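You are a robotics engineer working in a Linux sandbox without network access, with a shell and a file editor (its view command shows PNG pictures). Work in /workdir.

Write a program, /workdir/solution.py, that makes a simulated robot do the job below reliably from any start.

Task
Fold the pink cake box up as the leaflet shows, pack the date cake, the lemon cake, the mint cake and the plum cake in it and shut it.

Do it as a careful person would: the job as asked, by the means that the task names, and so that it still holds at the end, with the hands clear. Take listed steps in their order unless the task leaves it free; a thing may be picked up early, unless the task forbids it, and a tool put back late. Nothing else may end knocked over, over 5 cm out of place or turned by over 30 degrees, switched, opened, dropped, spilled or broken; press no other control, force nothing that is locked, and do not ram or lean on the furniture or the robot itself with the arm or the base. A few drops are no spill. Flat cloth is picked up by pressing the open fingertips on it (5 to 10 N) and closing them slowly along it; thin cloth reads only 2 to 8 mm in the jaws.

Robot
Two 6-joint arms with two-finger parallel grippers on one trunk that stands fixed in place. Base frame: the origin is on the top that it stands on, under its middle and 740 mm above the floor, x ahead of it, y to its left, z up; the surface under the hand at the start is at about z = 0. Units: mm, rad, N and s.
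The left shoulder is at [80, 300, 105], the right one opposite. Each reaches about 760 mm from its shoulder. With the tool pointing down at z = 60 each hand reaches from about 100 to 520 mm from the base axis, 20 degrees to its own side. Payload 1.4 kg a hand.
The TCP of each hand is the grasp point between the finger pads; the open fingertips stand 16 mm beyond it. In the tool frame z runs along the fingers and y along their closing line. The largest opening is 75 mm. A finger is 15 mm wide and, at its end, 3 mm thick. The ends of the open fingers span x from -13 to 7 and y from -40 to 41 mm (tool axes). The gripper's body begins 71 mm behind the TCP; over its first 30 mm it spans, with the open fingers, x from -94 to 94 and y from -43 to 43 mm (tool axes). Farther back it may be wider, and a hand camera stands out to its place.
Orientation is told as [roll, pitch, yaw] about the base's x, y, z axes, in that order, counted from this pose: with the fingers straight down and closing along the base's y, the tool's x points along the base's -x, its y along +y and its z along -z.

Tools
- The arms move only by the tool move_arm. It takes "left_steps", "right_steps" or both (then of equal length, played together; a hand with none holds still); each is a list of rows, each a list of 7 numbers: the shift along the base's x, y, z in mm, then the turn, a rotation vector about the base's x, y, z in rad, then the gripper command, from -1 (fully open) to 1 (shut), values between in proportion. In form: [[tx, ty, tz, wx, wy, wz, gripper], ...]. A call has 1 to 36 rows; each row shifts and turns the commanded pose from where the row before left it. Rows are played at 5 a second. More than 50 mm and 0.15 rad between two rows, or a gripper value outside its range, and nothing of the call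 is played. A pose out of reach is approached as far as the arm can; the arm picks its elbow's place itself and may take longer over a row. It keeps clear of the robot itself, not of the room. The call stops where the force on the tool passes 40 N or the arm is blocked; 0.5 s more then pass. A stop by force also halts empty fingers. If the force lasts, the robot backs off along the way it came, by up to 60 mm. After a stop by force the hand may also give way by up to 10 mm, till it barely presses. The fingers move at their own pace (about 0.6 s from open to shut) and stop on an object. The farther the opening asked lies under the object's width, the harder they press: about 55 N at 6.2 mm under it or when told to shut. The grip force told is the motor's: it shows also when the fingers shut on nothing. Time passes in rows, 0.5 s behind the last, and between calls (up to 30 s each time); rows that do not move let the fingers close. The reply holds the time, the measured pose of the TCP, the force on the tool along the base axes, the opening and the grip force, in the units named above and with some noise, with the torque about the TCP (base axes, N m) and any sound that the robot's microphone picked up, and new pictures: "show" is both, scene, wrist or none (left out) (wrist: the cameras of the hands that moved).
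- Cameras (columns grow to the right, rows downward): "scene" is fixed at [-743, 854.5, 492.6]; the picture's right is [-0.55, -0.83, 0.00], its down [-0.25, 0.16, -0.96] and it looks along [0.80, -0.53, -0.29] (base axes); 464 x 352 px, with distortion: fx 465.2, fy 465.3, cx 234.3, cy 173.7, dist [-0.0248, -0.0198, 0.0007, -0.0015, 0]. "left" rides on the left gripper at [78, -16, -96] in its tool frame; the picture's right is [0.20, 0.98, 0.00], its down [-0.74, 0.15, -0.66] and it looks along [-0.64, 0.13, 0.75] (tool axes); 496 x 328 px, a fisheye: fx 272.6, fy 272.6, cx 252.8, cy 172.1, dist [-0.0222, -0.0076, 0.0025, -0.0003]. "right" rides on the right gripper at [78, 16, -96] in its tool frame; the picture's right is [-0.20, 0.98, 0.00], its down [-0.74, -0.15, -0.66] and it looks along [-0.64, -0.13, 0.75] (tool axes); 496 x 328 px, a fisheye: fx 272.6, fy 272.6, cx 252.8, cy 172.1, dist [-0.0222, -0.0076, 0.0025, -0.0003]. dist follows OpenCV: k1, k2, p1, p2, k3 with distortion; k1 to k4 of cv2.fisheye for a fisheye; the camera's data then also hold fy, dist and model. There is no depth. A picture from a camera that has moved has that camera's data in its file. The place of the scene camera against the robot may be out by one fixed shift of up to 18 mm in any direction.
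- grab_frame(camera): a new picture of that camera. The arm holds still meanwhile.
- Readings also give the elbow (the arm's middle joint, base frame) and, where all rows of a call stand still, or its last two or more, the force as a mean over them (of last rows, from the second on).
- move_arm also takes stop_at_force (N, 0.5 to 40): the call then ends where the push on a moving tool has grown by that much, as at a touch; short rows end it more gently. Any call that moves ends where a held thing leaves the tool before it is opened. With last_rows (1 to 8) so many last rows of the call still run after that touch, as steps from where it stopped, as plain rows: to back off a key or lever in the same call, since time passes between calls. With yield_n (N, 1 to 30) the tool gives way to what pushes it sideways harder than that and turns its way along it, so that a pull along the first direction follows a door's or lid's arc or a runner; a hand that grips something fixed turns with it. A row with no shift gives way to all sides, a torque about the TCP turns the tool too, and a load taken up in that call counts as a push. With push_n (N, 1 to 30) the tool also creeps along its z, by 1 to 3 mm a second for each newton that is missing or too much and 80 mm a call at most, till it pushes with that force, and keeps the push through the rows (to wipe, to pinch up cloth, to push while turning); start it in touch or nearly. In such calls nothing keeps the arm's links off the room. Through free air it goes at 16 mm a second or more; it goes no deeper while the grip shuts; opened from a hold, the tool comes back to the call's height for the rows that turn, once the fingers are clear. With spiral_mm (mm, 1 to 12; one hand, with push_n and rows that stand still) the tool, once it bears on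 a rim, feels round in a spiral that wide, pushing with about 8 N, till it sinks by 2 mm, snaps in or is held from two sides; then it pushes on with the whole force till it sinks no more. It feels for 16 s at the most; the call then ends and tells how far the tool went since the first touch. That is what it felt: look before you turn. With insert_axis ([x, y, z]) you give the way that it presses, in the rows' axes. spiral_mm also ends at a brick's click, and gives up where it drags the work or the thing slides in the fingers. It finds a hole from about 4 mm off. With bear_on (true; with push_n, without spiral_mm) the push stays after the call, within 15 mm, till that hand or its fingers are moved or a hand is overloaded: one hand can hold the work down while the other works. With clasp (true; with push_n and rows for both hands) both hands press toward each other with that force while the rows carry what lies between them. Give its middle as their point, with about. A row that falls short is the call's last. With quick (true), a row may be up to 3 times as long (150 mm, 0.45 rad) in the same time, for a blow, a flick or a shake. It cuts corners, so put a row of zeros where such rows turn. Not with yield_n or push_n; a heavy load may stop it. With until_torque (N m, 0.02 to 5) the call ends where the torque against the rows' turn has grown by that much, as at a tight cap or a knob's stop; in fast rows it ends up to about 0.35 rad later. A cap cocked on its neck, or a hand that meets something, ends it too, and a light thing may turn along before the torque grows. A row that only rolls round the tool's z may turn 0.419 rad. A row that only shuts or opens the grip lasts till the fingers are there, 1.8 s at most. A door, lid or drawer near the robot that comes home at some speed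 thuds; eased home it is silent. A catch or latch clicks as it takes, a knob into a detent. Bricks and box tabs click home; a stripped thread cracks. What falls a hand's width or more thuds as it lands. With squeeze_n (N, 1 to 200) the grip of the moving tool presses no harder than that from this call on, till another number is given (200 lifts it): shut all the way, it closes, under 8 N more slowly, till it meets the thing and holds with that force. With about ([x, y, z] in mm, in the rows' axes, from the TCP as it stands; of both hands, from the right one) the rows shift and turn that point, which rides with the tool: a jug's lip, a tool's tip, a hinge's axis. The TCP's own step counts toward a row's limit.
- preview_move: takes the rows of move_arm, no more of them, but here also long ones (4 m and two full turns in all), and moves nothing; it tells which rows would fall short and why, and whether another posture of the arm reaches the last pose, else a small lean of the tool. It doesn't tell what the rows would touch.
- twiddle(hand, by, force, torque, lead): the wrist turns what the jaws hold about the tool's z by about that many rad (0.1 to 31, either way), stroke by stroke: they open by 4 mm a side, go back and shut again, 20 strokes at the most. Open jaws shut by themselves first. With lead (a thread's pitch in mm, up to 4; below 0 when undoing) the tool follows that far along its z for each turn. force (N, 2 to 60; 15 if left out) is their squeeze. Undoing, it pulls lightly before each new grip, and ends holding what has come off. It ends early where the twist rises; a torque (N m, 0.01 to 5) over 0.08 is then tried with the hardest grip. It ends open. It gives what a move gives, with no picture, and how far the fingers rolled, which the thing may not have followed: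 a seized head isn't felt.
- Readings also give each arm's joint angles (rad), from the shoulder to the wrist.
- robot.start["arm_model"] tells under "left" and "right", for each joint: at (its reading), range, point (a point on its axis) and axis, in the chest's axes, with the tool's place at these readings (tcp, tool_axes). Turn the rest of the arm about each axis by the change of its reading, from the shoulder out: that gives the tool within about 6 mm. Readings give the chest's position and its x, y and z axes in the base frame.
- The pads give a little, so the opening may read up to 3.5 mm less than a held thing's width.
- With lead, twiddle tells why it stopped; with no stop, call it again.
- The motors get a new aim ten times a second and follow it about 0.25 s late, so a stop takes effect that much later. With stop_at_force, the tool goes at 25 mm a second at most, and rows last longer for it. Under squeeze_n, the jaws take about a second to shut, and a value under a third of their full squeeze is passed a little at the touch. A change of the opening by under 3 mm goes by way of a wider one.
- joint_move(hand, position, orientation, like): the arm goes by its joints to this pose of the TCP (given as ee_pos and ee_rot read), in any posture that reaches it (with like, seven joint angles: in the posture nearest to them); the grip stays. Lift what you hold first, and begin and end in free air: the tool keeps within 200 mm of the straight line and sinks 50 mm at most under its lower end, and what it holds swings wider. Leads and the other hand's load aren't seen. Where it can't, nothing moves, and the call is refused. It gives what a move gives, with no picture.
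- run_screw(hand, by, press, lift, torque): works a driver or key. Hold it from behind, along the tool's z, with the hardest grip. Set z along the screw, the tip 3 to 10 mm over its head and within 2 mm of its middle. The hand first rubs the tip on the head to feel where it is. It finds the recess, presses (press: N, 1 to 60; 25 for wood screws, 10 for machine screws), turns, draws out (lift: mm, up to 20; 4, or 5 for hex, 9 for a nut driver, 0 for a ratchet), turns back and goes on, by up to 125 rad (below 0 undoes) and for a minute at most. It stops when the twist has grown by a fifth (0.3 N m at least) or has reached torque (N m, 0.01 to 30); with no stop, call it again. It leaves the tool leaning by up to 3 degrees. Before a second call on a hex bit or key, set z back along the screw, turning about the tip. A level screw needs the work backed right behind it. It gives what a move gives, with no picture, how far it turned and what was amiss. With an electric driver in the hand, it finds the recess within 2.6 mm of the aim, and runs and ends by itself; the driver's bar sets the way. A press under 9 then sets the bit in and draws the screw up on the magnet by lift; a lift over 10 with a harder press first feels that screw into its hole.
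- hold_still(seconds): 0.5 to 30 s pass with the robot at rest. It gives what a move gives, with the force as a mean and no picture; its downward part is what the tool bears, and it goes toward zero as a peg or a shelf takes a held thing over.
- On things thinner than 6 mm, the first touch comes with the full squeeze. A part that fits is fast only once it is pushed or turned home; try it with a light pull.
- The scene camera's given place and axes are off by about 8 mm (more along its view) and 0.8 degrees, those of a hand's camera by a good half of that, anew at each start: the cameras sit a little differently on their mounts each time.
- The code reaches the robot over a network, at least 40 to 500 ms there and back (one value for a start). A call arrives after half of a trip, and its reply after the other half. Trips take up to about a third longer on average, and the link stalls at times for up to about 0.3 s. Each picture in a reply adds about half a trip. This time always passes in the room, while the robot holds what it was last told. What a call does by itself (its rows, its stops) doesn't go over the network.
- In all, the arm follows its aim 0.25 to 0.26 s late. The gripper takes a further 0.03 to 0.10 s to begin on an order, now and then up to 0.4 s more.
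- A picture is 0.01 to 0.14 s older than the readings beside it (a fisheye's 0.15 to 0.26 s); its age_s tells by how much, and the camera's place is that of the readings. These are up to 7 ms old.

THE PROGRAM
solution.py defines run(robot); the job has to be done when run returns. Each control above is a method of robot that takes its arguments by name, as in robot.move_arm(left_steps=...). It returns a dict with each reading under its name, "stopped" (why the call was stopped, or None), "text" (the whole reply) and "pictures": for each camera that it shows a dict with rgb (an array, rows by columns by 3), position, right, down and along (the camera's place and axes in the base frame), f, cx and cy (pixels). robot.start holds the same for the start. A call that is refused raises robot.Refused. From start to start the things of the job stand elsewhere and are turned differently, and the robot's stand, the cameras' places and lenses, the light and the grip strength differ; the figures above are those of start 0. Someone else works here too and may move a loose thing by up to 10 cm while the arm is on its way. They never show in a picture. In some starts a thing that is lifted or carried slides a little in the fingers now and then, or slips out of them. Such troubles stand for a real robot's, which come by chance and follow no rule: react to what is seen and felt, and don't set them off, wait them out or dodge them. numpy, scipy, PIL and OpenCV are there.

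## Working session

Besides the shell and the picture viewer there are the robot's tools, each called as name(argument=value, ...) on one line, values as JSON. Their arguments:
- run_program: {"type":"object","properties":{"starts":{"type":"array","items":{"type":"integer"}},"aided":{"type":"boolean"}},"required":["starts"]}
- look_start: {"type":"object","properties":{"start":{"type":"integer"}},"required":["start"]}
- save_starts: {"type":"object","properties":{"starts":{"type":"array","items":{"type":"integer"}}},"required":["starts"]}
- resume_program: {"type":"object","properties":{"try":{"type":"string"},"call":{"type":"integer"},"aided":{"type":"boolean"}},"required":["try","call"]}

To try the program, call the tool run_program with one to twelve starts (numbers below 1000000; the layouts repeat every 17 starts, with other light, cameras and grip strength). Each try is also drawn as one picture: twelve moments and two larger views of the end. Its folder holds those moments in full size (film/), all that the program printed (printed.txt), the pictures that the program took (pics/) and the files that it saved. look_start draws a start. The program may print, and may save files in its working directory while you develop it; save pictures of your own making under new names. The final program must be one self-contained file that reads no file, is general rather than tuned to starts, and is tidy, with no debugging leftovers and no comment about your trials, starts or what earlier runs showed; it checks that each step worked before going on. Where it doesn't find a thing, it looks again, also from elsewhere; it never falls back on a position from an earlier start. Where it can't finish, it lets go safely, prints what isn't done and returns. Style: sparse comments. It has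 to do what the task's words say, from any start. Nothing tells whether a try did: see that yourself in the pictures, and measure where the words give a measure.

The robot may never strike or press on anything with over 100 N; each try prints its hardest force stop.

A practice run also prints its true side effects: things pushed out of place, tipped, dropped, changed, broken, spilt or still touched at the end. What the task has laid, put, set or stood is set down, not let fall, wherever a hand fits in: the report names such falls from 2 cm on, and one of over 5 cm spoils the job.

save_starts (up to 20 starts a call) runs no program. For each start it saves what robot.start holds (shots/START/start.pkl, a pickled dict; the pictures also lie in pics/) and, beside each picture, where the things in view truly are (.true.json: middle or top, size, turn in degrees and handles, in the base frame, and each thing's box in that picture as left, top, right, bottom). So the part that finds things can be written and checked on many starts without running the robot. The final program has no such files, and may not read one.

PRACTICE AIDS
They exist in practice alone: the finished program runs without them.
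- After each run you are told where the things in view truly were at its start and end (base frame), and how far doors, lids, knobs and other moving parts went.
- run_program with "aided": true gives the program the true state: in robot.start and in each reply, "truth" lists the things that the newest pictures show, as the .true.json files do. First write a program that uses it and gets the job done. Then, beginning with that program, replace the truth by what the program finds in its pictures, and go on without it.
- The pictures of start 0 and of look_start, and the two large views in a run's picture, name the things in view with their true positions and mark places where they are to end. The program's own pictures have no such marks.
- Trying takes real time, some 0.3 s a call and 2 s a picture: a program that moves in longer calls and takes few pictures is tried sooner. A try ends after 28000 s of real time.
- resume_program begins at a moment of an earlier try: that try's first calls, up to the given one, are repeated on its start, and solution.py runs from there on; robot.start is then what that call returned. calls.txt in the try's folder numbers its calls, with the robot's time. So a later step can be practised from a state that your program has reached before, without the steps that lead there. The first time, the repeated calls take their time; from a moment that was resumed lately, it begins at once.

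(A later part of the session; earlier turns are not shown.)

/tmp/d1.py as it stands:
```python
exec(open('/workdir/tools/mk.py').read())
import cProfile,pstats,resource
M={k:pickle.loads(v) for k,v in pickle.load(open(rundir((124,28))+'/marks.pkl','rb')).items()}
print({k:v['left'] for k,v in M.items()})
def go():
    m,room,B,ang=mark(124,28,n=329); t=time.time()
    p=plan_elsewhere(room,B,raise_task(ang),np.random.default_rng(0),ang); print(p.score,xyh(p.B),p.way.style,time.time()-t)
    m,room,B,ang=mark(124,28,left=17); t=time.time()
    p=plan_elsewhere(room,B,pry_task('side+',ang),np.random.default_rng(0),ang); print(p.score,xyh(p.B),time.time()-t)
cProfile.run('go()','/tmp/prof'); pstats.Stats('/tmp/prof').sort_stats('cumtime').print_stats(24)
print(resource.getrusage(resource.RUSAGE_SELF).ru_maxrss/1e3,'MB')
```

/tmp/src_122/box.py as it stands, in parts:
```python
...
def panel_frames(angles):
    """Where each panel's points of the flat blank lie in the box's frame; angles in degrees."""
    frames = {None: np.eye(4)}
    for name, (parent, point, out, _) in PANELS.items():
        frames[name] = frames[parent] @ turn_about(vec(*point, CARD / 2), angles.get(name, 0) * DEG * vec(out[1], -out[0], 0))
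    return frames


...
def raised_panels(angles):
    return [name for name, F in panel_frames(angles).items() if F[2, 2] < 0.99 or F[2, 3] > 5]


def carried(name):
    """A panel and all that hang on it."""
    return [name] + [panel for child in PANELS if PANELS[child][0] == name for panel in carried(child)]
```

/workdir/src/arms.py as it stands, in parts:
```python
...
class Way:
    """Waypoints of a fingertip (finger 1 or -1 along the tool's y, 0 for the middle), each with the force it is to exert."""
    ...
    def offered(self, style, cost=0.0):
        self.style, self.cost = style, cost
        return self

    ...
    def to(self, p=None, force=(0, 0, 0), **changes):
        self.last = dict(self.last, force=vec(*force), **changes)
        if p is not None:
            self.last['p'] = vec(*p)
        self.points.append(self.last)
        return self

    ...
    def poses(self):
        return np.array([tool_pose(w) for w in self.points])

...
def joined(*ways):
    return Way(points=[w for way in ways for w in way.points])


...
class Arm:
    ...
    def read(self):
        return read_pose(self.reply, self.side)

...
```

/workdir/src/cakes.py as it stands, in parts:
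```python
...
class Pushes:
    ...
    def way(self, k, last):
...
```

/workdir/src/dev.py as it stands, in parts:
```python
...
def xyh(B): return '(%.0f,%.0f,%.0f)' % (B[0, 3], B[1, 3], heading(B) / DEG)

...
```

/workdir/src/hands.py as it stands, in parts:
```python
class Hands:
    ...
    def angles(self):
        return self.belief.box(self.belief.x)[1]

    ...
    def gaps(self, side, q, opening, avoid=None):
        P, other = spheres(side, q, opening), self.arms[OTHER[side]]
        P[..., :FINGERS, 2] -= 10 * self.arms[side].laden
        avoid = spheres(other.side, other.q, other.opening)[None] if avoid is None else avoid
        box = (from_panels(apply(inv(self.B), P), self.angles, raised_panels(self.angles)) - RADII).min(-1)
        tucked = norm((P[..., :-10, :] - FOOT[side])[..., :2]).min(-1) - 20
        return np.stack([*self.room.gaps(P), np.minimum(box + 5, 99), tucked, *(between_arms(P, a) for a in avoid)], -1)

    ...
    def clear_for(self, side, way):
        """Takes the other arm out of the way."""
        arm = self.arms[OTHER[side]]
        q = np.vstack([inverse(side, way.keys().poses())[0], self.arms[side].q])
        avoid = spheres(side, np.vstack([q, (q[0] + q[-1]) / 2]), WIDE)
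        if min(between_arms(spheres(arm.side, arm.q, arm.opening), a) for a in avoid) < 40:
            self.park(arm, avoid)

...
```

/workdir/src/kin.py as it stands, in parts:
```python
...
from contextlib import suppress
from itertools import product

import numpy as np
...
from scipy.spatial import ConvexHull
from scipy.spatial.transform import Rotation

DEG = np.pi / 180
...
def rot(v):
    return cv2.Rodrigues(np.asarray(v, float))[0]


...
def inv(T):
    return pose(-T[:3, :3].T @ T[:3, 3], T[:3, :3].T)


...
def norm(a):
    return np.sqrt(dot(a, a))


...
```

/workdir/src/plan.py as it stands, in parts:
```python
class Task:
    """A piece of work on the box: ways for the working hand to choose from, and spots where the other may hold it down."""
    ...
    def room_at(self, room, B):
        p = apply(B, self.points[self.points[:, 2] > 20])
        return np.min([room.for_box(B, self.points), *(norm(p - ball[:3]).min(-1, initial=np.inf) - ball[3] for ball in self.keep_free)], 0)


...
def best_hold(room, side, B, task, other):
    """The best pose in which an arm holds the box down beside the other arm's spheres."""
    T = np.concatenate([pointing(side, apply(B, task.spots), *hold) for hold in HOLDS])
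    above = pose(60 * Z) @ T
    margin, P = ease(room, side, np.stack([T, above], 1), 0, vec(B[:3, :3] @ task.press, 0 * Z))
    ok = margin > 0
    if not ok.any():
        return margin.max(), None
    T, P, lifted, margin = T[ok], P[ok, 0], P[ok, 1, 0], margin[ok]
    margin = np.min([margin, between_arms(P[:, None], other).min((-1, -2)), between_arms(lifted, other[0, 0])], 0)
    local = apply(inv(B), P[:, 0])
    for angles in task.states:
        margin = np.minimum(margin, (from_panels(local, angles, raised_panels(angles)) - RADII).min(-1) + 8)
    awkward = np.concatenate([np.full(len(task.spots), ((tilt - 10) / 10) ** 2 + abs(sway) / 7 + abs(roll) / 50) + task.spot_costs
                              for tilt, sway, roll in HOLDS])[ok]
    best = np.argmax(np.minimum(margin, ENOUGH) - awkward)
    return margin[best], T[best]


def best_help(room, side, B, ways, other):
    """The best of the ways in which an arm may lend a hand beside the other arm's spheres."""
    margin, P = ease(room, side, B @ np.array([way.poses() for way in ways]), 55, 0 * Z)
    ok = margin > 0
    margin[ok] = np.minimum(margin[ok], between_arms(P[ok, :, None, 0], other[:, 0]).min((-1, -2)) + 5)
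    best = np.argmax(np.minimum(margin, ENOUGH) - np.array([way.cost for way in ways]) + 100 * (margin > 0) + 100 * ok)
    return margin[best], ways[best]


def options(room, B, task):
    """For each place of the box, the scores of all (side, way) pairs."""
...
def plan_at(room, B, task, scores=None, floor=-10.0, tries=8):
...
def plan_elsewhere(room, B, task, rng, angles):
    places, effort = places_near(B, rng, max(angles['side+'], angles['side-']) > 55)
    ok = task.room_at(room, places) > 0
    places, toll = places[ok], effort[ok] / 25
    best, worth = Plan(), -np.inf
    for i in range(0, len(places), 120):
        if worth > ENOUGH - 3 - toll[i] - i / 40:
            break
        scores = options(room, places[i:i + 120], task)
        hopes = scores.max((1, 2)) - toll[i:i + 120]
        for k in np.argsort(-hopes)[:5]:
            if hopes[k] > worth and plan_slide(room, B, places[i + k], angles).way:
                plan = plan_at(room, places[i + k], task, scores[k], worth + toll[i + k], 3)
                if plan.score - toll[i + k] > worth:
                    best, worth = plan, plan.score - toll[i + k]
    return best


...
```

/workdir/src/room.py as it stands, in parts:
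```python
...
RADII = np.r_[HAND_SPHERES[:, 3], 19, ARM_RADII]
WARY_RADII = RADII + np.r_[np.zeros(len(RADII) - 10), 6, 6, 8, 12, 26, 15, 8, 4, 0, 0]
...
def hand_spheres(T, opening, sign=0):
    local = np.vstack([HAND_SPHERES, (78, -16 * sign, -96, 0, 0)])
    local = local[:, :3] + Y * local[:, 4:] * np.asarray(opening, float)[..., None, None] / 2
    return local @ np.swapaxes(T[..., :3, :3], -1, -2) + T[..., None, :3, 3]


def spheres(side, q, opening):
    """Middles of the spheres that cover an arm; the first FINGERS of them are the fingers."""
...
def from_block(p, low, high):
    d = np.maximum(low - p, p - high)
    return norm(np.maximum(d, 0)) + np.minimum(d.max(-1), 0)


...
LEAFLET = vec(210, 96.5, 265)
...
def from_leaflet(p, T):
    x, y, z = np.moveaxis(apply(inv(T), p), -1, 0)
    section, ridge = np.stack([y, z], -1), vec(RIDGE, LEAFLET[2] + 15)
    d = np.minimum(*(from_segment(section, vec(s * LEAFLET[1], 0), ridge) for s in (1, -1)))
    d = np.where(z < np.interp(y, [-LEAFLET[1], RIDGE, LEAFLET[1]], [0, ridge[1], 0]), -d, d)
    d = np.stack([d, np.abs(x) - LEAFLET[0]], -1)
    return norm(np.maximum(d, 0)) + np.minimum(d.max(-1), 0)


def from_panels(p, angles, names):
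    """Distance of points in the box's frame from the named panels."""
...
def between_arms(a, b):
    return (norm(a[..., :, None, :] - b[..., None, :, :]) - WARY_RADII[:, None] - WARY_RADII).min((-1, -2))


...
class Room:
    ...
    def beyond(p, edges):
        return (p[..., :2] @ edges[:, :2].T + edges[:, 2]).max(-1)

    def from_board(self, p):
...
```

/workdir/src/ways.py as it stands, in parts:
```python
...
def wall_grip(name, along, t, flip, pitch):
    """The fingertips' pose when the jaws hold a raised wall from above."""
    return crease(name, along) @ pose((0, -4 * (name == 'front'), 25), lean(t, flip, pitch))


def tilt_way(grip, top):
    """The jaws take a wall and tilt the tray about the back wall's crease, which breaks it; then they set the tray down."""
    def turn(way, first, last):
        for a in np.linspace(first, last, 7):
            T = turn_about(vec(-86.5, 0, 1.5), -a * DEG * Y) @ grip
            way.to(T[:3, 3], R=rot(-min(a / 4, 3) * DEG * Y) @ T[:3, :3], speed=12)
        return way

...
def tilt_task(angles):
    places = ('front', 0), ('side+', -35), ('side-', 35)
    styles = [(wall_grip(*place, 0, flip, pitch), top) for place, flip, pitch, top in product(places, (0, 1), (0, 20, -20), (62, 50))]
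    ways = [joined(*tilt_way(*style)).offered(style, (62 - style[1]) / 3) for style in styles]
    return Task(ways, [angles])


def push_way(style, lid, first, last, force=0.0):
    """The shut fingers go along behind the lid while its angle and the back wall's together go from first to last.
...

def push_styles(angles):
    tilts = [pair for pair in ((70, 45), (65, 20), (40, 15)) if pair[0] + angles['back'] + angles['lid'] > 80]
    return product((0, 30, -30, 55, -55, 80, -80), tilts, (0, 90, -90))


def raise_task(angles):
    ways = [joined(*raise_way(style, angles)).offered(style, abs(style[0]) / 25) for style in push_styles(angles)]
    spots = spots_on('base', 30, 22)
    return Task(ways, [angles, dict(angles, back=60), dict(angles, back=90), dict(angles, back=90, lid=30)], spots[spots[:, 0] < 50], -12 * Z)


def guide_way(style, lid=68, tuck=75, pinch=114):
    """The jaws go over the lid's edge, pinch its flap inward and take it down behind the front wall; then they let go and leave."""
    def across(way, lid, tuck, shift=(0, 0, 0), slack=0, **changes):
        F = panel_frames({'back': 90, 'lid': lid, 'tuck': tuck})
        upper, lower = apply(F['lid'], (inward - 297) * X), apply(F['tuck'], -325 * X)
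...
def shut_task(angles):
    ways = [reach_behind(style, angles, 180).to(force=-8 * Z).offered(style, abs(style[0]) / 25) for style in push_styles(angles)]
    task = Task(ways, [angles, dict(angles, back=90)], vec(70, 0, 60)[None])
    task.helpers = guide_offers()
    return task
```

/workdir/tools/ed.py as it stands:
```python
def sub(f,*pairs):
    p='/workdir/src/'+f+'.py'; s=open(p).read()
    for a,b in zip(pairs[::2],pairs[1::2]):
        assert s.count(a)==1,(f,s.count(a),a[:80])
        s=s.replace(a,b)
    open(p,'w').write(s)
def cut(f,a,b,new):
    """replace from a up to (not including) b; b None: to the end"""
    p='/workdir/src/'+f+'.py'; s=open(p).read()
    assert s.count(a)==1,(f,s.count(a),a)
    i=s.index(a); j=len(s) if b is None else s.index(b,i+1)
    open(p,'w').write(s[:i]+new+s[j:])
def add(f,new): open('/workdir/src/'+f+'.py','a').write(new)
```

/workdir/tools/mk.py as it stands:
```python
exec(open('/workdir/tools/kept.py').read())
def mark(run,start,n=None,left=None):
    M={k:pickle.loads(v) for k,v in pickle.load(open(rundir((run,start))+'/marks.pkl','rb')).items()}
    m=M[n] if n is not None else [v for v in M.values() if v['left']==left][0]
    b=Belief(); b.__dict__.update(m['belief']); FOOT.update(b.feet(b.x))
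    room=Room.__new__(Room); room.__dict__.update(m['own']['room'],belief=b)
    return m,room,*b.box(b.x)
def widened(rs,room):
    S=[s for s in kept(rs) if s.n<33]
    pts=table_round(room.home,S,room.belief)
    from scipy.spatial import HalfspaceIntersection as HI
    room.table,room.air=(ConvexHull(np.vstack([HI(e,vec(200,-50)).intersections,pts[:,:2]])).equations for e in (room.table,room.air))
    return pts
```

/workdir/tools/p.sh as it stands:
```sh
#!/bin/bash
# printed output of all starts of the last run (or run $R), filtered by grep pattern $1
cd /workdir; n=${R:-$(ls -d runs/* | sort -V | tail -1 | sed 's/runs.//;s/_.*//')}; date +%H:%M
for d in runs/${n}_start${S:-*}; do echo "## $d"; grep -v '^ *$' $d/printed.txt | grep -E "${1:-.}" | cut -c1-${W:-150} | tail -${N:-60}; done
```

```bash
cd /workdir && python3 - <<'E'
exec(open('tools/ed.py').read())
sub('room', '''    return (norm(a[..., :, None, :] - b[..., None, :, :]) - WARY_RADII[:, None] - WARY_RADII).min((-1, -2))
''', '''    """Least clearance of an arm's spheres in each of its postures a from the other arm's in all of its postures b."""
    points = a.reshape(-1, 3)
    d = np.min([(cdist(balls, points) - WARY_RADII[:, None]).min(0) for balls in b.reshape(-1, len(RADII), 3)], 0)
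    return (d.reshape(a.shape[:-1]) - WARY_RADII).min(-1)
''', '''    d = np.maximum(low - p, p - high)
    return norm(np.maximum(d, 0)) + np.minimum(d.max(-1), 0)
''', '''    d = np.array([np.maximum(low[i] - p[..., i], p[..., i] - high[i]) for i in range(3)])
    return np.sqrt((np.maximum(d, 0) ** 2).sum(0)) + np.minimum(d.max(0), 0)
''', '''    d = np.stack([d, np.abs(x) - LEAFLET[0]], -1)
    return norm(np.maximum(d, 0)) + np.minimum(d.max(-1), 0)
''', '''    aside = np.abs(x) - LEAFLET[0]
    return np.hypot(np.maximum(d, 0), np.maximum(aside, 0)) + np.minimum(np.maximum(d, aside), 0)
''', '''        return (p[..., :2] @ edges[:, :2].T + edges[:, 2]).max(-1)
''', '''        return reduce(np.maximum, (a * p[..., 0] + b * p[..., 1] + c for a, b, c in edges))
''')
sub('kin','from itertools import product\n','from functools import reduce\nfrom itertools import product\n','from scipy.spatial.transform','from scipy.spatial.distance import cdist\nfrom scipy.spatial.transform')
sub('plan','between_arms(P[:, None], other).min((-1, -2)), between','between_arms(P, other).min(-1), between',
 'between_arms(P[ok, :, None, 0], other[:, 0]).min((-1, -2)) + 5','between_arms(P[ok, :, 0], other[:, 0]).min(-1) + 5',
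 "    ok = task.room_at(room, places) > 0\n","    ok = np.concatenate([task.room_at(room, some) for some in np.array_split(places, 20)]) > 0\n")
sub('hands','if min(between_arms(spheres(arm.side, arm.q, arm.opening), a) for a in avoid) < 40','if between_arms(spheres(arm.side, arm.q, arm.opening), avoid) < 40',
 "*(between_arms(P, a) for a in avoid)]","between_arms(P, avoid)]","other.opening)[None] if avoid","other.opening) if avoid")
E
grep -n "between_arms" src/*.py | cut -c1-170; python3 /tmp/d1.py | cut -c1-130 | grep -v "^$" | sed -n '2,3p;8,22p;$p'
cat > /tmp/d2.py <<'E'
exec(open('/workdir/tools/mk.py').read())
def task_b(angles,tops=(88,)):
    places = ('side+', -35), ('side-', 35), ('side+', 0), ('side-', 0), ('front',0)
    ways=[]
    for place, flip, pitch, top in product(places, (0, 1), (0, 20, -20, 35,-35), tops):
        st=(wall_grip(*place, 0, flip, pitch), top); w=joined(*tilt_way(*st)).offered(st,(88-top)/3); w.tag=(place,flip,pitch,top); ways.append(w)
    return Task(ways,[angles])
for rs in [(124,s) for s in (18,23,25,26,28,29,30,49,50)]+[(122,s) for s in (0,2,5,10,13,14,20)]:
    m,room,B,ang=mark(*rs,left=7 if rs[0]>122 else 6); t=time.time(); task=task_b(ang)
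    p=plan_at(room,B,task); o=[rs,xyh(B),round(p.score) if p.way else None,p.side,p.way and p.way.tag]
    sc=options(room,B[None],task)[0]; o+=['n>9:',(sc>9).sum()]
    if p.score<9:
        p=plan_elsewhere(room,B,task,np.random.default_rng(0),ang); o+=['->',round(p.score),xyh(p.B),p.side,p.way.tag]
    print(*o,'%.0fs'%(time.time()-t))
E
python3 /tmp/d2.py
```

```text
src/hands.py:80:        return np.stack([*self.room.gaps(P), np.minimum(box + 5, 99), tucked, between_arms(P, avoid)], -1)
src/hands.py:125:        if between_arms(spheres(arm.side, arm.q, arm.opening), avoid) < 40:
src/plan.py:64:    margin = np.min([margin, between_arms(P, other).min(-1), between_arms(lifted, other[0, 0])], 0)
src/plan.py:78:    margin[ok] = np.minimum(margin[ok], between_arms(P[ok, :, 0], other[:, 0]).min(-1) + 5)
src/room.py:82:def between_arms(a, b):
-1.199266660153685 (429,96,32) (-30, (65, 20), -90) 5.4375574588775635
20.079261468878734 (284,221,10) 0.6777269840240479
   ncalls  tottime  percall  cumtime  percall filename:lineno(function)
        1    0.000    0.000    6.125    6.125 {built-in method builtins.exec}
        1    0.000    0.000    6.125    6.125 <string>:1(<module>)
        1    0.002    0.002    6.125    6.125 /tmp/d1.py:5(go)
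        2    0.003    0.002    5.910    2.955 plan.py:128(plan_elsewhere)
        9    0.018    0.002    4.121    0.458 plan.py:83(options)
      795    0.057    0.000    4.034    0.005 plan.py:36(way_ease)
      874    0.080    0.000    3.684    0.004 plan.py:16(ease)
     4614    1.168    0.000    1.896    0.000 room.py:32(from_segment)
      341    0.024    0.000    1.760    0.005 room.py:125(gaps)
      682    0.024    0.000    0.982    0.001 room.py:52(from_body)
       38    0.006    0.000    0.858    0.023 plan.py:166(plan_slide)
      428    0.113    0.000    0.783    0.002 room.py:63(from_leaflet)
       87    0.011    0.000    0.778    0.009 room.py:131(for_box)
       49    0.001    0.000    0.776    0.016 plan.py:11(room_at)
125.32 MB
(124, 18) (344,182,51) None None None n>9: 0 -> 11 (314,216,51) left (('side-', 35), 0, -35, 88) 1s
(124, 23) (239,152,90) None None None n>9: 0 -> 5 (274,124,91) right (('front', 0), 1, 35, 88) 1s
(124, 25) (376,110,33) 25 left (('front', 0), 0, -35, 88) n>9: 1 0s
(124, 26) (382,99,31) 19 left (('front', 0), 0, -35, 88) n>9: 1 0s
(124, 28) (372,95,31) 22 left (('front', 0), 0, -35, 88) n>9: 1 0s
(124, 29) (393,65,26) 19 left (('front', 0), 0, -35, 88) n>9: 1 0s
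(124, 30) (334,-70,-66) None None None n>9: 0 -> 8 (324,-58,-73) left (('front', 0), 0, 35, 88) 1s
(124, 49) (391,46,30) 25 left (('front', 0), 0, -35, 88) n>9: 1 0s
(124, 50) (375,86,38) 21 left (('front', 0), 0, -35, 88) n>9: 1 0s
(122, 0) (420,10,-15) None None None n>9: 0 -> 11 (401,6,-14) left (('front', 0), 1, 35, 88) 1s
(122, 2) (349,133,44) None None None n>9: 0 -> 18 (366,126,35) left (('front', 0), 0, -35, 88) 1s
(122, 5) (445,99,19) 25 left (('front', 0), 0, -35, 88) n>9: 1 0s
(122, 10) (373,253,38) None None None n>9: 0 -> 15 (405,249,37) left (('front', 0), 0, -20, 88) 1s
(122, 13) (265,-117,-74) None None None n>9: 0 -> 5 (256,-91,-82) left (('front', 0), 0, 35, 88) 1s
(122, 14) (373,144,44) None None None n>9: 0 -> 23 (381,141,37) left (('front', 0), 0, -35, 88) 1s
(122, 20) (324,-87,-62) None None None n>9: 0 -> 2 (316,-48,-69) left (('front', 0), 0, 35, 88) 2s
```

```bash
cd /workdir && for r in 122 124; do R=$r N=600 tools/p.sh | awk '/^##/{print; f=0} /DONE pack 4/{f=1;next} f' | grep -E "^##|plan |slide|TROUBLE|see.*lid [0-9-]+\(|DONE shut" | sed 's/ h0\.[0-9]//; s/d([^)]*)//; s/\[.shut.*//; s/{.*//; s/top [^ ]*//; s/inner [^ ]*//; s/~[0-9]*//g' | tr -s ' ' | tr '\n' '|' | sed 's/## runs\//\n/g' | sed 's/plan logged//g; s/#[0-9]* see . 0\.[0-9]* ([^)]*)//g' | grep DONE | cut -c1-520; done
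cat > /tmp/d3.py <<'E'
exec(open('/workdir/tools/mk.py').read())
for rs in [(124,s) for s in (18,23,26,28,29,30)]+[(122,s) for s in (0,2,5,10,14,20)]:
    m,room,B,ang=mark(*rs,left=1); o=[rs,xyh(B)]
    for bk,ld in (44,11),(41,0),(30,0):
        a=dict(ang,back=bk,lid=ld); t=time.time(); task=shut_task(a); task.ways=[w for w in task.ways if abs(w.style[0])<60]
        p=plan_at(room,B,task)
        if p.score<9: p=max(p,plan_elsewhere(room,B,task,np.random.default_rng(0),a),key=lambda p:p.score)
        o+=['|',round(p.score),xyh(p.B),p.side[0],p.way.style,'%.0fs'%(time.time()-t)] if p.way else ['| none']
    print(*o)
E
python3 /tmp/d3.py
```

```text
122_start0| slide (418,16,-16) -> (396,52,-51)| slide (399,57,-50) -> (382,60,-50)|  22s (385,62,-50) left 0 (40, 15) 90 5 (44, 1, -30)|DONE shut lid #482 t1458 cpu284 |
122_start10| slide (382,256,42) -> (378,250,47)|  5s (373,254,47) right 0 (70, 45) 90 8 (44, 0, -15)|DONE shut lid #504 t1552 cpu259 |
122_start14|  0s (383,138,39) right 0 (40, 15) 90 12 (33, 0, -45)|DONE shut lid #465 t1284 cpu153 |
122_start2|  0s (363,101,30) right 0 (40, 15) 90 23 (33, 0, -45)|DONE shut lid #471 t1412 cpu270 |
122_start20|  0s (328,-90,-62) left -30 (40, 15) 90 24 (33, 1, -30)|DONE shut lid #430 t1095 cpu118 |
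122_start5|  0s (386,110,16) right 30 (40, 15) 90 24 (44, 0, -45)|DONE shut lid #446 t1297 cpu273 |
124_start18| slide (329,186,58) -> (334,175,60)| slide (327,180,59) -> (310,174,63)|  6s (318,170,63) right 30 (70, 45) -90 7 (33, 0, -15)|  lid 95(-8)|DONE shut lid #475 t1503 cpu181 |
124_start23|  0s (241,157,89) right 0 (70, 45) -90 25 (33, 0, 0)|  lid 95(-7)|DONE shut lid #538 t1558 cpu268 |
124_start26| slide (361,212,30) -> (367,202,28)|  3s (355,214,27) right 80 (70, 45) 0 5 (44, 0, -45)|DONE shut lid #513 t1598 cpu242 |
124_start28|  0s (438,150,25) right 0 (70, 45) 0 13 (44, 0, -45)|DONE shut lid #501 t1671 cpu502 |
124_start29| slide (407,146,26) -> (428,142,26)|  3s (420,150,26) right 0 (70, 45) 0 5 (44, 0, -45)| #450 see l 0.56 h1.8 (422,147,26) lid 93(-9) wing+ 88(+8)|DONE shut lid #459 t1383 cpu233 |
124_start30|  0s (336,-131,-66) left -30 (70, 45) 90 24 (33, 1, -15)|  lid 95(-7)|DONE shut lid #455 t1193 cpu125 |
(124, 18) (332,182,57) | 17 (326,179,60) r (30, (70, 45), -90) 1s | 24 (321,181,60) r (30, (70, 45), -90) 1s | 18 (332,182,57) r (30, (70, 45), -90) 0s
(124, 23) (240,156,89) | 25 (240,156,89) r (0, (70, 45), -90) 0s | 25 (240,156,89) r (0, (70, 45), -90) 0s | 22 (240,156,89) r (0, (65, 20), -90) 0s
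(124, 26) (364,207,29) | 5 (390,234,42) r (0, (70, 45), 90) 6s | 10 (397,225,43) r (0, (70, 45), 90) 7s | 2 (354,230,37) r (55, (70, 45), -90) 3s
(124, 28) (437,150,24) | 13 (437,150,24) r (0, (70, 45), 0) 0s | 16 (429,165,36) r (0, (70, 45), 90) 2s | 14 (427,175,27) r (55, (70, 45), -90) 1s
(124, 29) (407,143,25) | 13 (428,144,26) r (0, (70, 45), 0) 2s | 10 (395,130,18) r (30, (40, 15), 90) 3s | 17 (405,169,31) r (55, (70, 45), -90) 2s
(124, 30) (335,-130,-66) | 24 (335,-130,-66) l (-30, (70, 45), 90) 0s | 24 (335,-130,-66) l (-30, (70, 45), 90) 0s | 16 (335,-130,-66) l (-30, (65, 20), 90) 0s
(122, 0) (418,15,-15) | none | none | none
(122, 2) (363,100,29) | 14 (363,100,29) r (0, (40, 15), 90) 0s | 13 (388,93,29) r (0, (40, 15), 90) 3s | 4 (396,107,35) r (0, (70, 45), 90) 4s
(122, 5) (385,110,16) | 13 (372,96,17) r (30, (40, 15), 90) 3s | 1 (385,110,16) r (30, (40, 15), 90) 8s | 5 (382,142,40) r (0, (70, 45), 90) 10s
(122, 10) (382,253,42) | 13 (391,218,42) r (0, (70, 45), 90) 2s | 20 (365,276,68) r (-30, (70, 45), 90) 6s | 11 (349,246,68) r (-30, (70, 45), 90) 7s
(122, 14) (383,137,38) | 20 (368,152,39) r (55, (70, 45), -90) 1s | 16 (383,137,38) r (55, (70, 45), -90) 0s | 23 (383,137,38) r (55, (70, 45), -90) 0s
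(122, 20) (327,-89,-62) | 23 (327,-89,-62) l (-30, (40, 15), 90) 0s | 23 (327,-89,-62) l (-30, (40, 15), 90) 0s | 16 (330,-127,-61) l (-30, (65, 20), 90) 2s
```

```bash
cd /workdir && cat > /tmp/d4.py <<'E'
exec(open('/workdir/tools/mk.py').read())
np.set_printoptions(precision=0)
A=dict(FOLDED,**{'wing+':93,'wing-':93,'tuck':72})
def clear(style,first,lid=0):
    way=push_way(style,lid,first,180); tot=np.linspace(first,180,len(way.points)); o=[]
    for T,t in zip(way.poses(),tot):
        a=dict(A,back=min(t-lid,90),lid=max(t-90,lid)); P=hand_spheres(T,0,-1); d=from_panels(P,a,raised_panels(a))-RADII[:len(P)]
        d[[0,1,6,7]]=99; o.append(d.min())
    o=np.array(o); return o[tot<70].min(),o[(tot>=70)&(tot<140)].min(),o[tot>=140].min()
for roll in 0,45,-45,90,-90:
  print('roll',roll)
  for b in 0,30,55,80:
    print('  b',b,*['%s:%d,%d,%d'%(t,*clear((b,t,roll),40)) for t in ((70,45),(65,20),(55,55),(55,35),(40,30),(40,15))])
E
python3 /tmp/d4.py
```

```text
roll 0
  b 0 (70, 45):0,10,22 (65, 20):-2,6,20 (55, 55):-8,7,18 (55, 35):-8,6,24 (40, 30):-11,1,23 (40, 15):-11,0,16
  b 30 (70, 45):-5,6,22 (65, 20):-7,4,20 (55, 55):-11,5,18 (55, 35):-11,4,22 (40, 30):-13,0,22 (40, 15):-13,-1,16
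  b 55 (70, 45):-13,0,19 (65, 20):-12,-3,18 (55, 55):-11,-2,16 (55, 35):-11,-3,19 (40, 30):-13,-6,19 (40, 15):-13,-7,17
  b 80 (70, 45):-12,-11,13 (65, 20):-12,-11,16 (55, 55):-13,-11,12 (55, 35):-13,-11,15 (40, 30):-12,-10,16 (40, 15):-12,-9,16
roll 45
  b 0 (70, 45):0,10,17 (65, 20):-2,5,21 (55, 55):-7,6,13 (55, 35):-7,4,21 (40, 30):-13,0,22 (40, 15):-13,0,17
  b 30 (70, 45):-3,9,17 (65, 20):-5,5,23 (55, 55):-7,6,13 (55, 35):-7,4,21 (40, 30):-9,0,22 (40, 15):-9,-1,21
  b 55 (70, 45):-11,2,17 (65, 20):-11,-1,23 (55, 55):-11,0,13 (55, 35):-11,-2,21 (40, 30):-11,-4,22 (40, 15):-11,-5,21
  b 80 (70, 45):-11,-6,17 (65, 20):-11,-5,21 (55, 55):-11,-5,13 (55, 35):-11,-5,20 (40, 30):-11,-4,21 (40, 15):-11,-3,21
roll -45
  b 0 (70, 45):0,10,17 (65, 20):-2,5,21 (55, 55):-7,6,13 (55, 35):-7,4,21 (40, 30):-13,0,22 (40, 15):-13,0,17
  b 30 (70, 45):-12,-3,17 (65, 20):-13,-4,16 (55, 55):-12,-4,13 (55, 35):-12,-4,19 (40, 30):-16,-6,17 (40, 15):-16,-6,13
  b 55 (70, 45):-12,-13,13 (65, 20):-12,-11,12 (55, 55):-12,-12,12 (55, 35):-11,-11,13 (40, 30):-11,-11,12 (40, 15):-11,-11,10
  b 80 (70, 45):-12,-12,7 (65, 20):-12,-11,9 (55, 55):-13,-12,5 (55, 35):-13,-11,8 (40, 30):-11,-13,9 (40, 15):-11,-12,8
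roll 90
  b 0 (70, 45):0,14,11 (65, 20):-2,9,21 (55, 55):-5,10,6 (55, 35):-5,7,16 (40, 30):-7,1,18 (40, 15):-7,0,21
  b 30 (70, 45):0,15,11 (65, 20):-2,10,21 (55, 55):-4,11,6 (55, 35):-4,9,16 (40, 30):-5,4,18 (40, 15):-5,2,22
  b 55 (70, 45):-5,10,11 (65, 20):-5,6,21 (55, 55):-4,7,6 (55, 35):-4,5,16 (40, 30):-4,2,18 (40, 15):-4,1,22
  b 80 (70, 45):-3,1,11 (65, 20):-3,1,21 (55, 55):-3,1,6 (55, 35):-3,1,16 (40, 30):-4,2,18 (40, 15):-4,2,22
roll -90
  b 0 (70, 45):0,14,11 (65, 20):-2,9,21 (55, 55):-5,10,6 (55, 35):-5,7,16 (40, 30):-7,1,18 (40, 15):-7,0,21
  b 30 (70, 45):-12,0,11 (65, 20):-12,-5,16 (55, 55):-13,-4,6 (55, 35):-12,-6,16 (40, 30):-12,-9,16 (40, 15):-12,-9,15
  b 55 (70, 45):-13,-12,4 (65, 20):-12,-13,8 (55, 55):-13,-12,2 (55, 35):-13,-13,7 (40, 30):-12,-12,8 (40, 15):-12,-12,8
  b 80 (70, 45):-13,-12,-11 (65, 20):-11,-12,1 (55, 55):-13,-13,-12 (55, 35):-13,-12,-5 (40, 30):-13,-14,-1 (40, 15):-13,-13,3
```

```bash
cd /workdir && sed -n '1,/^def wall_grip/p' src/ways.py | sed -n '1,/^def ear_way/p' | head -95; cat > /tmp/d2.py <<'E'
exec(open('/workdir/tools/mk.py').read())
def tilted(a): return inv(panel_frames({'back': min(a, 90), 'lid': max(a - 90, 0)})['lid'])
def tilt_way(grip, top):
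    def turn(way, first, last):
        for a in np.linspace(first, last, 10):
            T = tilted(a) @ grip
            way.to(T[:3, 3], R=rot(-min(a / 4, 3) * DEG * Y) @ T[:3, :3], speed=12)
        return way
    tip = grip[:3, 3]
    there = turn(Way(grip[:3, :3], 50).to(tip + 55 * Z).to(tip, speed=12).to(opening=12).to(shut=True).to().to().to(), 0, top)
    return there, turn(there[-1:], top, 0).to().to(opening=50, shut=False).to().to(tip + 55 * Z, speed=20)
def task_b(angles,tops=(110,)):
    places = ('side+', 0), ('side-', 0), ('side+', 45), ('side-', -45), ('front',0), ('front',45), ('front',-45)
    ways=[]
    for place, flip, pitch, top in product(places, (0, 1), (0, 20, -20, 35,-35,-50), tops):
        st=(wall_grip(*place, 0, flip, pitch), top); w=joined(*tilt_way(*st)).offered(st,0); w.tag=(place,flip,pitch,top); ways.append(w)
    return Task(ways,[angles])
for rs in [(124,s) for s in (18,23,25,26,28,29,30,49,50)]+[(122,s) for s in (0,2,5,10,13,14,20)]:
    m,room,B,ang=mark(*rs,left=7 if rs[0]>122 else 6); t=time.time(); task=task_b(ang)
    p=plan_at(room,B,task); o=[rs,xyh(B),round(p.score) if p.way else None,p.side,p.way and p.way.tag]
    if p.score<9:
        p=plan_elsewhere(room,B,task,np.random.default_rng(0),ang); o+=['->',round(p.score),xyh(p.B),p.side,p.way.tag] if p.way else ['none']
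    print(*o,'%.0fs'%(time.time()-t))
E
python3 /tmp/d2.py
```

```text
SPRING, TORQUE = 2.6, 190.0
# name: width, middle along the crease, push on its edge (N)
FLAPS = {'side+': (48, 0, 14.5), 'side-': (48, 0, 14.5), 'front': (99, 0, 10), 'wing+': (38.5, -14, 14.5), 'wing-': (38.5, 14, 14.5), 'tuck': (40, 0, 14.5)}


def lean(t, flip, pitch=0):
    """In a crease's frame: the jaws close across the crease, the fingers point inward by t and toward the camera's side by pitch."""
    return rot(-t * DEG * X) @ rot(np.pi * flip * Z) @ rot(pitch * DEG * Y) @ DOWN


def arc(a):
    return vec(0, np.cos(a * DEG), np.sin(a * DEG)), vec(0, -np.sin(a * DEG), np.cos(a * DEG))


def corner_drop(pitch):
    return 5.4 * abs(np.sin(pitch * DEG))


def half_tip(R, direction):
    return np.abs(direction @ R) @ (5.4, 2, 0)


EDGE_TURNS = [(lean(t, flip, pitch), cost + (t != -7) * 2) for t, flip in product((-7, -2, -13), (0, 1))
              for pitch, cost in ((0, 0), (-15, 0), (-30, 2), (12, 1), (25, 5))]


def nudge_way(w, R, push):
    """The shut fingers come down on the table beside a flat panel; then their overhanging flank presses on its edge."""
    low = half_tip(R, Z) * Z
    down = Way(R).to((0, w + 21, 70)).to((0, w + 21, 20)).to((w + 21) * Y + low, -2 * Z, speed=6)
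    return down, down[-1:].to(w * Y + low, (0, -3, -2), speed=8).to((w + 3) * Y + low, (0, -push / 2, -2)).to(force=(0, -push, -2))[1:]


def pry_way(w, R, push):
    """Friction takes the edge up with the rising fingers until the push on it makes the crease give."""
    foot = vec(0, w + 3, half_tip(R, Z))
    if w > 60:
        way = Way(R).to(foot + 0.7 * w * Z, -push * Y, speed=3).to((0, 10, 0.75 * w), -3 * Y, speed=12).to(force=-3 * Y).to(force=-3 * Y)
    else:
        way = Way(R).to(foot + 0.4 * w * Z, -push * Y, speed=2.5).to(foot + 0.58 * w * Z, -push * Y, speed=1.5).to(force=-push * Y).to(force=-push * Y)
    return way.to((0, w, 0.7 * w), speed=30).to((0, w + 15, 70))


def sweep_way(w, R, start, top):
    """The shut fingers wedge under a raised panel, push it past upright and press it down, stage by stage; then they let it rise."""
    def behind(a, strain):
        out, up = arc(max(a, 85))
        p = w * arc(a)[0] - (13 + max(70 - a, 0) / 8) * out - (1.5 + half_tip(R, up)) * up + 1.5 * Z
        return np.maximum(p, (0, -w, 2 + half_tip(R, Z))), min(SPRING * strain, TORQUE) * w / 48 / (w - 13) * up

    first = behind(start, 0)[0] + 14 * Y
    stages, back = [Way(R).to(first * Y + (w + 20) * Z).to(first, speed=20), Way(R), Way(R)], Way(R)
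    for way, low, high in zip(stages, (start, 100, 50 + top / 2), (100, 50 + top / 2, top)):
        for a in np.linspace(low, high, int((high - low) / 14) + 2)[1:]:
            way.to(*behind(a, a - start), speed=10)
    for strain in 45, 30, 15, 0:
        back.to(*behind(top - 64 + strain, strain), speed=15)
    return stages, back.to((0, 24, w + 25), speed=30)


def spots_on(name, inset=16, step=24):
    corners = np.array(PANELS[name][3])
    low, high = corners.min(0) + inset, corners.max(0) - inset
    xs, ys = (np.linspace(a, b, int((b - a) / step) + 1) for a, b in zip(low, high))
    return np.array([(x, y, CARD) for x in xs for y in ys])


def flap_spots(name, asides):
    spots = np.array([(aside, -inward, CARD) for aside in asides for inward in (25, 45, 65, 85, 105)])
    return apply(crease(name, FLAPS[name][1]), spots), np.abs(spots[:, 0]) / 15


def pry_task(name, angles):
    w, middle, push = FLAPS[name]
    H = crease(name, middle)
    ways = [joined(*nudge_way(w, R, share * push), pry_way(w, R, share * push)).placed(H).offered((R, share * push), cost + 30 * (1 - share))
            for R, cost in EDGE_TURNS for share in (1, 0.85)]
    spots, costs = flap_spots(name, [0])
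    return Task(clear_ways(ways, angles, carried(name)), [dict(angles, **{name: 45})], spots, push * (0.45 * H[:3, 1] - 1.3 * Z), costs)


def sweep_task(name, angles, top):
    w, middle, _ = FLAPS[name]
    H = crease(name, middle)
    ways = []
    for t, pitch, roll in product((15, 30), (0, 20, -20), (0, 90, 180)):
        R = rot(-t * DEG * X) @ rot(pitch * DEG * Y) @ rot(roll * DEG * Z) @ DOWN
        ways.append(joined(*sweep_way(w, R, angles[name], top)[0]).placed(H).offered(R, abs(pitch) / 10 + (roll != 90) * (45 - t) / 10))
    spots, costs = flap_spots(name, range(-50, 51, 25))
    return Task(clear_ways(ways, angles, carried(name)), [dict(angles, **{name: a}) for a in (45, 90, top)], spots, 2 * H[:3, 1] - 14 * Z, costs)


def clear_ways(ways, angles, touched):
(124, 18) (344,182,51) None None None none 10s
(124, 23) (239,152,90) None None None none 9s
(124, 25) (376,110,33) None None None none 6s
(124, 26) (382,99,31) None None None none 6s
(124, 28) (372,95,31) None None None none 9s
(124, 29) (393,65,26) None None None none 7s
(124, 30) (334,-70,-66) None None None none 9s
(124, 49) (391,46,30) None None None none 10s
(124, 50) (375,86,38) None None None none 10s
(122, 0) (420,10,-15) None None None none 2s
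(122, 2) (349,133,44) None None None none 7s
(122, 5) (445,99,19) None None None none 6s
(122, 10) (373,253,38) None None None none 8s
(122, 13) (265,-117,-74) None None None none 10s
(122, 14) (373,144,44) None None None none 11s
(122, 20) (324,-87,-62) None None None none 10s
```

```bash
cd /workdir && sed -n '/^def clear_ways/,/^def wall_grip/p' src/ways.py; python3 - <<'E'
exec(open('tools/ed.py').read())
sub('ways','''    places = ('front', 0), ('side+', -35), ('side-', 35)
    styles = [(wall_grip(*place, 0, flip, pitch), top) for place, flip, pitch, top in product(places, (0, 1), (0, 20, -20), (62, 50))]
    ways = [joined(*tilt_way(*style)).offered(style, (62 - style[1]) / 3) for style in styles]
''','''    ways = []
    for place, flip, pitch, top in product((('front', 0), ('side+', -35), ('side-', 35)), (0, 1), (0, 20, -20, 35, -35), (87, 75, 62)):
        style = wall_grip(*place, 0, flip, pitch), top
        ways.append(joined(*tilt_way(*style)).offered(style, (87 - top) / 1.5 + 3 * (place[0] != 'front')))
''','np.linspace(first, last, 7)','np.linspace(first, last, 9)')
cut('ways','def push_styles','def raise_task','''def push_styles(angles):
    """The ways to hold the hand behind the lid, dearer the more of it other than the fingertips would bear on the card."""
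    totals = np.linspace(angles['back'] + angles['lid'], 180, 8)
    for style in product((0, 20, -20, 40, -40, 60, -60), ((70, 45), (65, 20), (52, 52), (40, 38), (40, 15)), (0, 50, -50, 90, -90)):
        cost = abs(style[0]) / 25
        for total in totals:
            state = dict(angles, back=min(total - angles['lid'], 90), lid=max(total - 90, angles['lid']))
            P = hand_spheres(push_way(style, angles['lid'], total, total).poses()[0], 0)
            gap = np.delete(from_panels(P, state, carried('back')) - RADII[:len(P)], (0, 1, 6, 7)).min()
            cost += 0.3 * max(-gap - 3, 0)
        if cost < 10:
            yield style, cost


''')
sub('ways',".offered(style, abs(style[0]) / 25) for style in push_styles(angles)]\n    spots",".offered(style, cost) for style, cost in push_styles(angles)]\n    spots",
 ".offered(style, abs(style[0]) / 25) for style in push_styles(angles)]\n    task",".offered(style, cost) for style, cost in push_styles(angles)]\n    task")
E
cat > /tmp/d5.py <<'E'
exec(open('/workdir/tools/mk.py').read())
part=int(sys.argv[1])
for rs in ([(124,s) for s in (18,23,25,26,28,29,30,49,50)]+[(122,s) for s in (0,2,5,10,13,14,20)])[part::2]:
    o=[rs]
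    for left,mk,st in (7 if rs[0]>122 else 6,raise_task,dict(back=41,lid=0)),(1,shut_task,dict(back=45,lid=11)):
        try: m,room,B,ang=mark(*rs,left=left)
        except IndexError: continue
        if rs[0]==122: widened(rs,room)
        a=dict(ang,**st); t=time.time(); task=mk(a); t1=time.time()-t
        p=plan_at(room,B,task)
        if p.score<9: p=max(p,plan_elsewhere(room,B,task,np.random.default_rng(0),a),key=lambda p:p.score)
        o+=['|',xyh(B),len(task.ways)]+([round(p.score),xyh(p.B),p.side[0],p.way.style,'c%.0f %.0f+%.0fs'%(p.way.cost,t1,time.time()-t)] if p.way else ['none'])
    print(*o,flush=True)
E
export OMP_NUM_THREADS=1 OPENBLAS_NUM_THREADS=1; python3 /tmp/d5.py 0 > /tmp/o0 & python3 /tmp/d5.py 1; wait; cat /tmp/o0
```

```text
def clear_ways(ways, angles, touched):
    """Those ways that keep the hand off the raised panels that it is not to touch."""
    names, kept = [name for name in raised_panels(angles) if name not in touched], []
    for way in ways:
        gap = (from_panels(hand_spheres(way.poses(), way.openings()), angles, names) - RADII[:-10]).min()
        if gap > -2:
            kept.append(way.offered(way.style, way.cost + max(8 - gap, 0)))
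    return kept


def ear_way(name, flip, start, top):
    """The jaws take an ear from above and turn it, which leaves its side upright; then they lead it back and let go."""
    def turn(way, first, last, upright=86):
        for a in np.linspace(first, last, int(abs(last - first) / 14) + 2):
            T = panel_frames({name: a, PANELS[name][0]: upright})[name] @ grip
            way.to(T[:3, 3], R=T[:3, :3], speed=10)
        return way

    (x, y), out = PANELS[name][1:3]
    grip = pose((x + 38 * out[0], np.sign(y) * 110, CARD / 2), frame(-np.sign(y) * Y, (1 - 2 * flip) * Z))
    there = turn(Way(None, 3).to(shut=True), start, top + 3)[1:]
    back = turn(there[-1:], top, max(top - 60, top / 2), 89)[1:]
    first = there.points[0]
    way = Way(first['R'], 56).to(first['p'] + 55 * Z).to(first['p'], speed=15).to(opening=3).to(shut=True).to().to().to()
    return joined(way, there), back.to(opening=30, shut=False).to().to(back.last['p'] + 55 * Z, speed=20)


# The front ears are to spring against the front wall, or the inner wall would drag them along
EAR_BEND = {'f': 122, 'b': 160}


def ear_task(name, angles):
    now, goal = angles[name], EAR_BEND[name[0]]
    styles = [(flip, now + ahead, top) for flip, ahead, top in product((0, 1), (0, 10 + 12 * (now > 30)), (goal, 125, 100, 75, 50)) if 2 * now + 40 < top < goal or top == goal]
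    ways = [joined(*ear_way(name, *style)).offered(style, (style[2] < goal) * (9 - style[2] / 30) + (style[1] - now) / 12) for style in styles]
    spots = np.vstack([spots_on(panel, 22, 30) for panel in ('base', 'lid', 'back', 'front', 'inner') if panel not in raised_panels(angles)])
    lever = norm(spots - vec(*PANELS[name][1], CARD))
    return Task(clear_ways(ways, angles, (name, 'side' + name[-1])), [angles, dict(angles, **{name: 140})], spots[lever > 100], -14 * Z)


# The front wall's foot and top roll in easily once they keep these angles
BROKEN = vec(9, 26)


def front_edge(front, bend):
    """The inner wall's edge in the front crease's frame."""
    return 1.5 * Z + 47.5 * arc(front)[0] + 7.5 * arc(front + min(bend, 95))[0] + 44 * arc(front + bend)[0]


def crimp_way(flip, pitch, front, bend, depth=24):
    """The jaws draw the inner wall upright, take it and lead it outward or inward, to break whichever crease is still stiff."""
    def held(a, tilt, pull):
        p = front_edge(a, 90 + tilt - a) - depth * arc(90 + tilt)[0] + corner_drop(pitch) * Z
        return way.to(p, -pull * arc(a)[1] - 2 * max(pull, 0) * arc(a)[0], R=lean(-tilt, flip, pitch), speed=10)

    if bend > BROKEN[1]:
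        states, taken, leads = [(front, b) for b in range(int(bend) + 15, 76, 15)], front, ((25, 4, -3), (50, 8, -3), (70, 10, -3), (70, 10, -3), (42, 4, 0))
    else:
        states, taken, leads = [(a, max(bend, 14)) for a in range(int(front) + 10, 65, 15)], 90 - max(bend, 14), ((62, 3, 3), (48, 6, 4), *[(34, 8, 5)] * 3, (48, -6, 0))
    lowest = vec(0, 0, 4 + corner_drop(pitch))
    first = np.maximum(front_edge(front, bend) + 14 * Y - 18 * Z, lowest)
    way = Way(lean(0, flip, pitch), 62, 1 - 2 * flip).to(first + 50 * Z).to(first, speed=20)
    for state in states:
        way.to(np.maximum(front_edge(*state) - 20 * Z, lowest), -2 * Y, speed=12)
    held(taken, 0, -3).to(force=-2 * Y, opening=3).to(force=-2 * Y, shut=True).to().to()
    for lead in leads:
        held(*lead)
    return way.to().to(finger=0, opening=40, shut=False).to().to(way.last['p'] + 50 * Z, speed=25)


def roll_way(flip, pitch, front, bend, depth=24):
    """The inner finger leads the inner wall over and presses it down on the ears."""
    def behind(front, bend):
        out, up = arc(max(front + bend, 85))
        return np.maximum(front_edge(front, bend) - depth * out - 2 * up + 3 * Y + low, (0, -99, 6))

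    low = corner_drop(pitch) * Z
    first = behind(front, bend) + 16 * Y
    way = Way(lean(15, flip, pitch), 50, 2 * flip - 1).to(first + 45 * Z).to(first, speed=20)
    for a in np.linspace(front, 86, 4)[1:]:
        way.to(behind(a, bend + 0.3 * (a - front)), -2 * Y, speed=12)
    for y, z, pull, press, opening in (-25, 61, -2, 2, 56), (-24, 52, -1, 6, 52), (-16, 50, 2, 8, 37):
        way.to(vec(0, y, z) + low, (0, pull, -press), R=lean(22, flip, pitch), opening=opening, speed=6)
    return way


def fork_way(flip, pitch, inward=27):
    """The outer finger sets the front wall upright; then the half open jaws go down over both walls as far as the floor."""
    way = Way(lean(22, flip, pitch), inward + 3, 2 * flip - 1).to((0, -inward, 54), (0, -3, -3), speed=6).to(force=(0, -3, -3))
    way.to((0, -inward, 46), -12 * Z, R=lean(18, flip, pitch), opening=inward + 7).to((0, 1 - inward, 35), -11 * Z, R=lean(10, flip, pitch))
    return way, way[-1:].to((0, -24, 8), -7 * Z, R=lean(0, flip, pitch), opening=27).to((0, -23, 6), -7 * Z)[1:]


def straddle_way(flip, pitch):
    return Way(lean(0, flip, pitch), 44).to((0, -5, 85)).to((0, -7, 18 + corner_drop(pitch)), speed=12)


def pinch_way(flip, pitch, squeeze):
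    """The jaws close the double wall; then, with a light grip, they stroke the tabs into their slots; then they press the ridge."""
    R, floor = lean(0, flip, pitch), vec(0, -4, 4 + corner_drop(pitch))
    close = Way(R, 27).to(floor + vec(0, -7, 11)).to().to(floor + 11 * Z, shut=True, opening=9, speed=4).to().to()
    stroke = close[-1:].to().to(floor, -2.35 * squeeze * Z, speed=3).to(force=-2.35 * squeeze * Z)
    leave = Way(R, 30).to(floor, -6 * Z).to(force=-3 * Z).to(floor + 75 * Z, speed=20)
    return close, stroke, leave


def seat_way(R, opening=0):
    top = vec(0, -5, 50)
    way = Way(R, opening).to(top + 35 * Z).to(top + 8 * Z).to(top, -4 * Z, speed=5)
    return way.to(force=-24 * Z).to(force=-24 * Z).to().to(top + 35 * Z, speed=20)


def seat_task(angles):
    turns = [(rot(t * DEG * X) @ rot(pitch * DEG * Y) @ rot(roll * DEG * Z) @ DOWN, (abs(t) + abs(pitch)) / 6) for t, pitch, roll in product((0, 12, -12), (0, 15, -15), (90, 270))]
    return Task([seat_way(R).placed(crease('front')).offered(R, cost) for R, cost in turns], [angles])


def front_task(make, angles, panels):
    H = crease('front')
    ways = [make(flip, pitch).placed(H).offered((flip, pitch), abs(pitch + 10) / 10)
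            for flip in (0, 1) for pitch in (0, 15, 30, -15, -30)]
    spots = np.vstack([spots_on(panel, 30, 25) for panel in panels])
    return Task(clear_ways(ways, angles, ('front', 'top', 'inner', 'fear+', 'fear-')), [angles, dict(angles, front=90, top=90, inner=0)],
                spots, 2 * X - 14 * Z, np.abs(spots[:, 1]) / 20 + np.clip(-spots[:, 0], 0, 90) / 15)


def wall_grip(name, along, t, flip, pitch):
(124, 23) | (239,152,90) 158 9 (239,152,90) r (0, (70, 45), -90) c0 2+3s | (240,156,89) 165 25 (240,156,89) r (0, (70, 45), -90) c0 2+2s
(124, 26) | (382,99,31) 157 9 (382,99,31) r (0, (40, 38), 50) c2 2+3s | (364,207,29) 165 12 (364,207,29) r (0, (52, 52), -50) c0 2+2s
(124, 29) | (393,65,26) 157 12 (409,101,26) r (0, (52, 52), 50) c1 2+24s | (407,143,25) 165 25 (407,143,25) r (0, (52, 52), 90) c0 2+2s
(124, 49) | (391,46,30) 155 8 (391,46,30) r (-20, (40, 38), 0) c5 2+32s
(122, 0) | (420,10,-15) 155 -2 (422,7,-14) r (40, (40, 38), 90) c2 2+26s | (418,15,-15) 165 none
(122, 5) | (445,99,19) 157 12 (442,100,25) r (0, (52, 52), 90) c1 2+25s | (385,110,16) 165 21 (387,111,18) r (0, (52, 52), 50) c0 2+6s
(122, 13) | (265,-117,-74) 158 10 (269,-142,-76) l (-20, (70, 45), 90) c2 2+27s | (265,-142,-78) 167 24 (265,-142,-78) l (-20, (70, 45), 90) c1 2+2s
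(122, 20) | (324,-87,-62) 157 9 (326,-89,-68) l (-20, (40, 38), 50) c5 2+33s | (327,-89,-62) 165 22 (326,-87,-66) l (-20, (52, 52), 90) c3 2+5s
(124, 18) | (344,182,51) 155 9 (341,182,56) r (40, (40, 38), 0) c6 2+25s | (332,182,57) 165 21 (332,182,57) r (40, (40, 38), 0) c4 2+2s
(124, 25) | (376,110,33) 157 10 (376,110,33) r (0, (40, 38), 90) c1 2+3s
(124, 28) | (372,95,31) 155 11 (405,119,29) r (0, (52, 52), 50) c1 2+30s | (437,150,24) 165 13 (437,150,24) r (0, (52, 52), -50) c0 2+2s
(124, 30) | (334,-70,-66) 157 9 (334,-70,-66) l (-20, (40, 38), 50) c5 2+3s | (335,-130,-66) 165 20 (335,-130,-66) l (-20, (40, 38), 90) c5 2+2s
(124, 50) | (375,86,38) 157 6 (375,86,38) r (-20, (40, 38), 50) c5 2+31s
(122, 2) | (349,133,44) 157 9 (351,138,44) r (-20, (40, 38), 0) c4 2+22s | (363,100,29) 165 24 (363,100,29) r (0, (40, 38), 90) c1 2+2s
(122, 10) | (373,253,38) 155 12 (373,253,38) r (20, (70, 45), 90) c1 2+3s | (382,253,42) 165 15 (382,253,42) r (0, (70, 45), 50) c0 2+2s
(122, 14) | (373,144,44) 157 8 (391,153,42) r (-20, (40, 38), 0) c4 2+28s | (383,137,38) 165 23 (383,137,38) r (-20, (52, 52), 50) c2 2+2s
```

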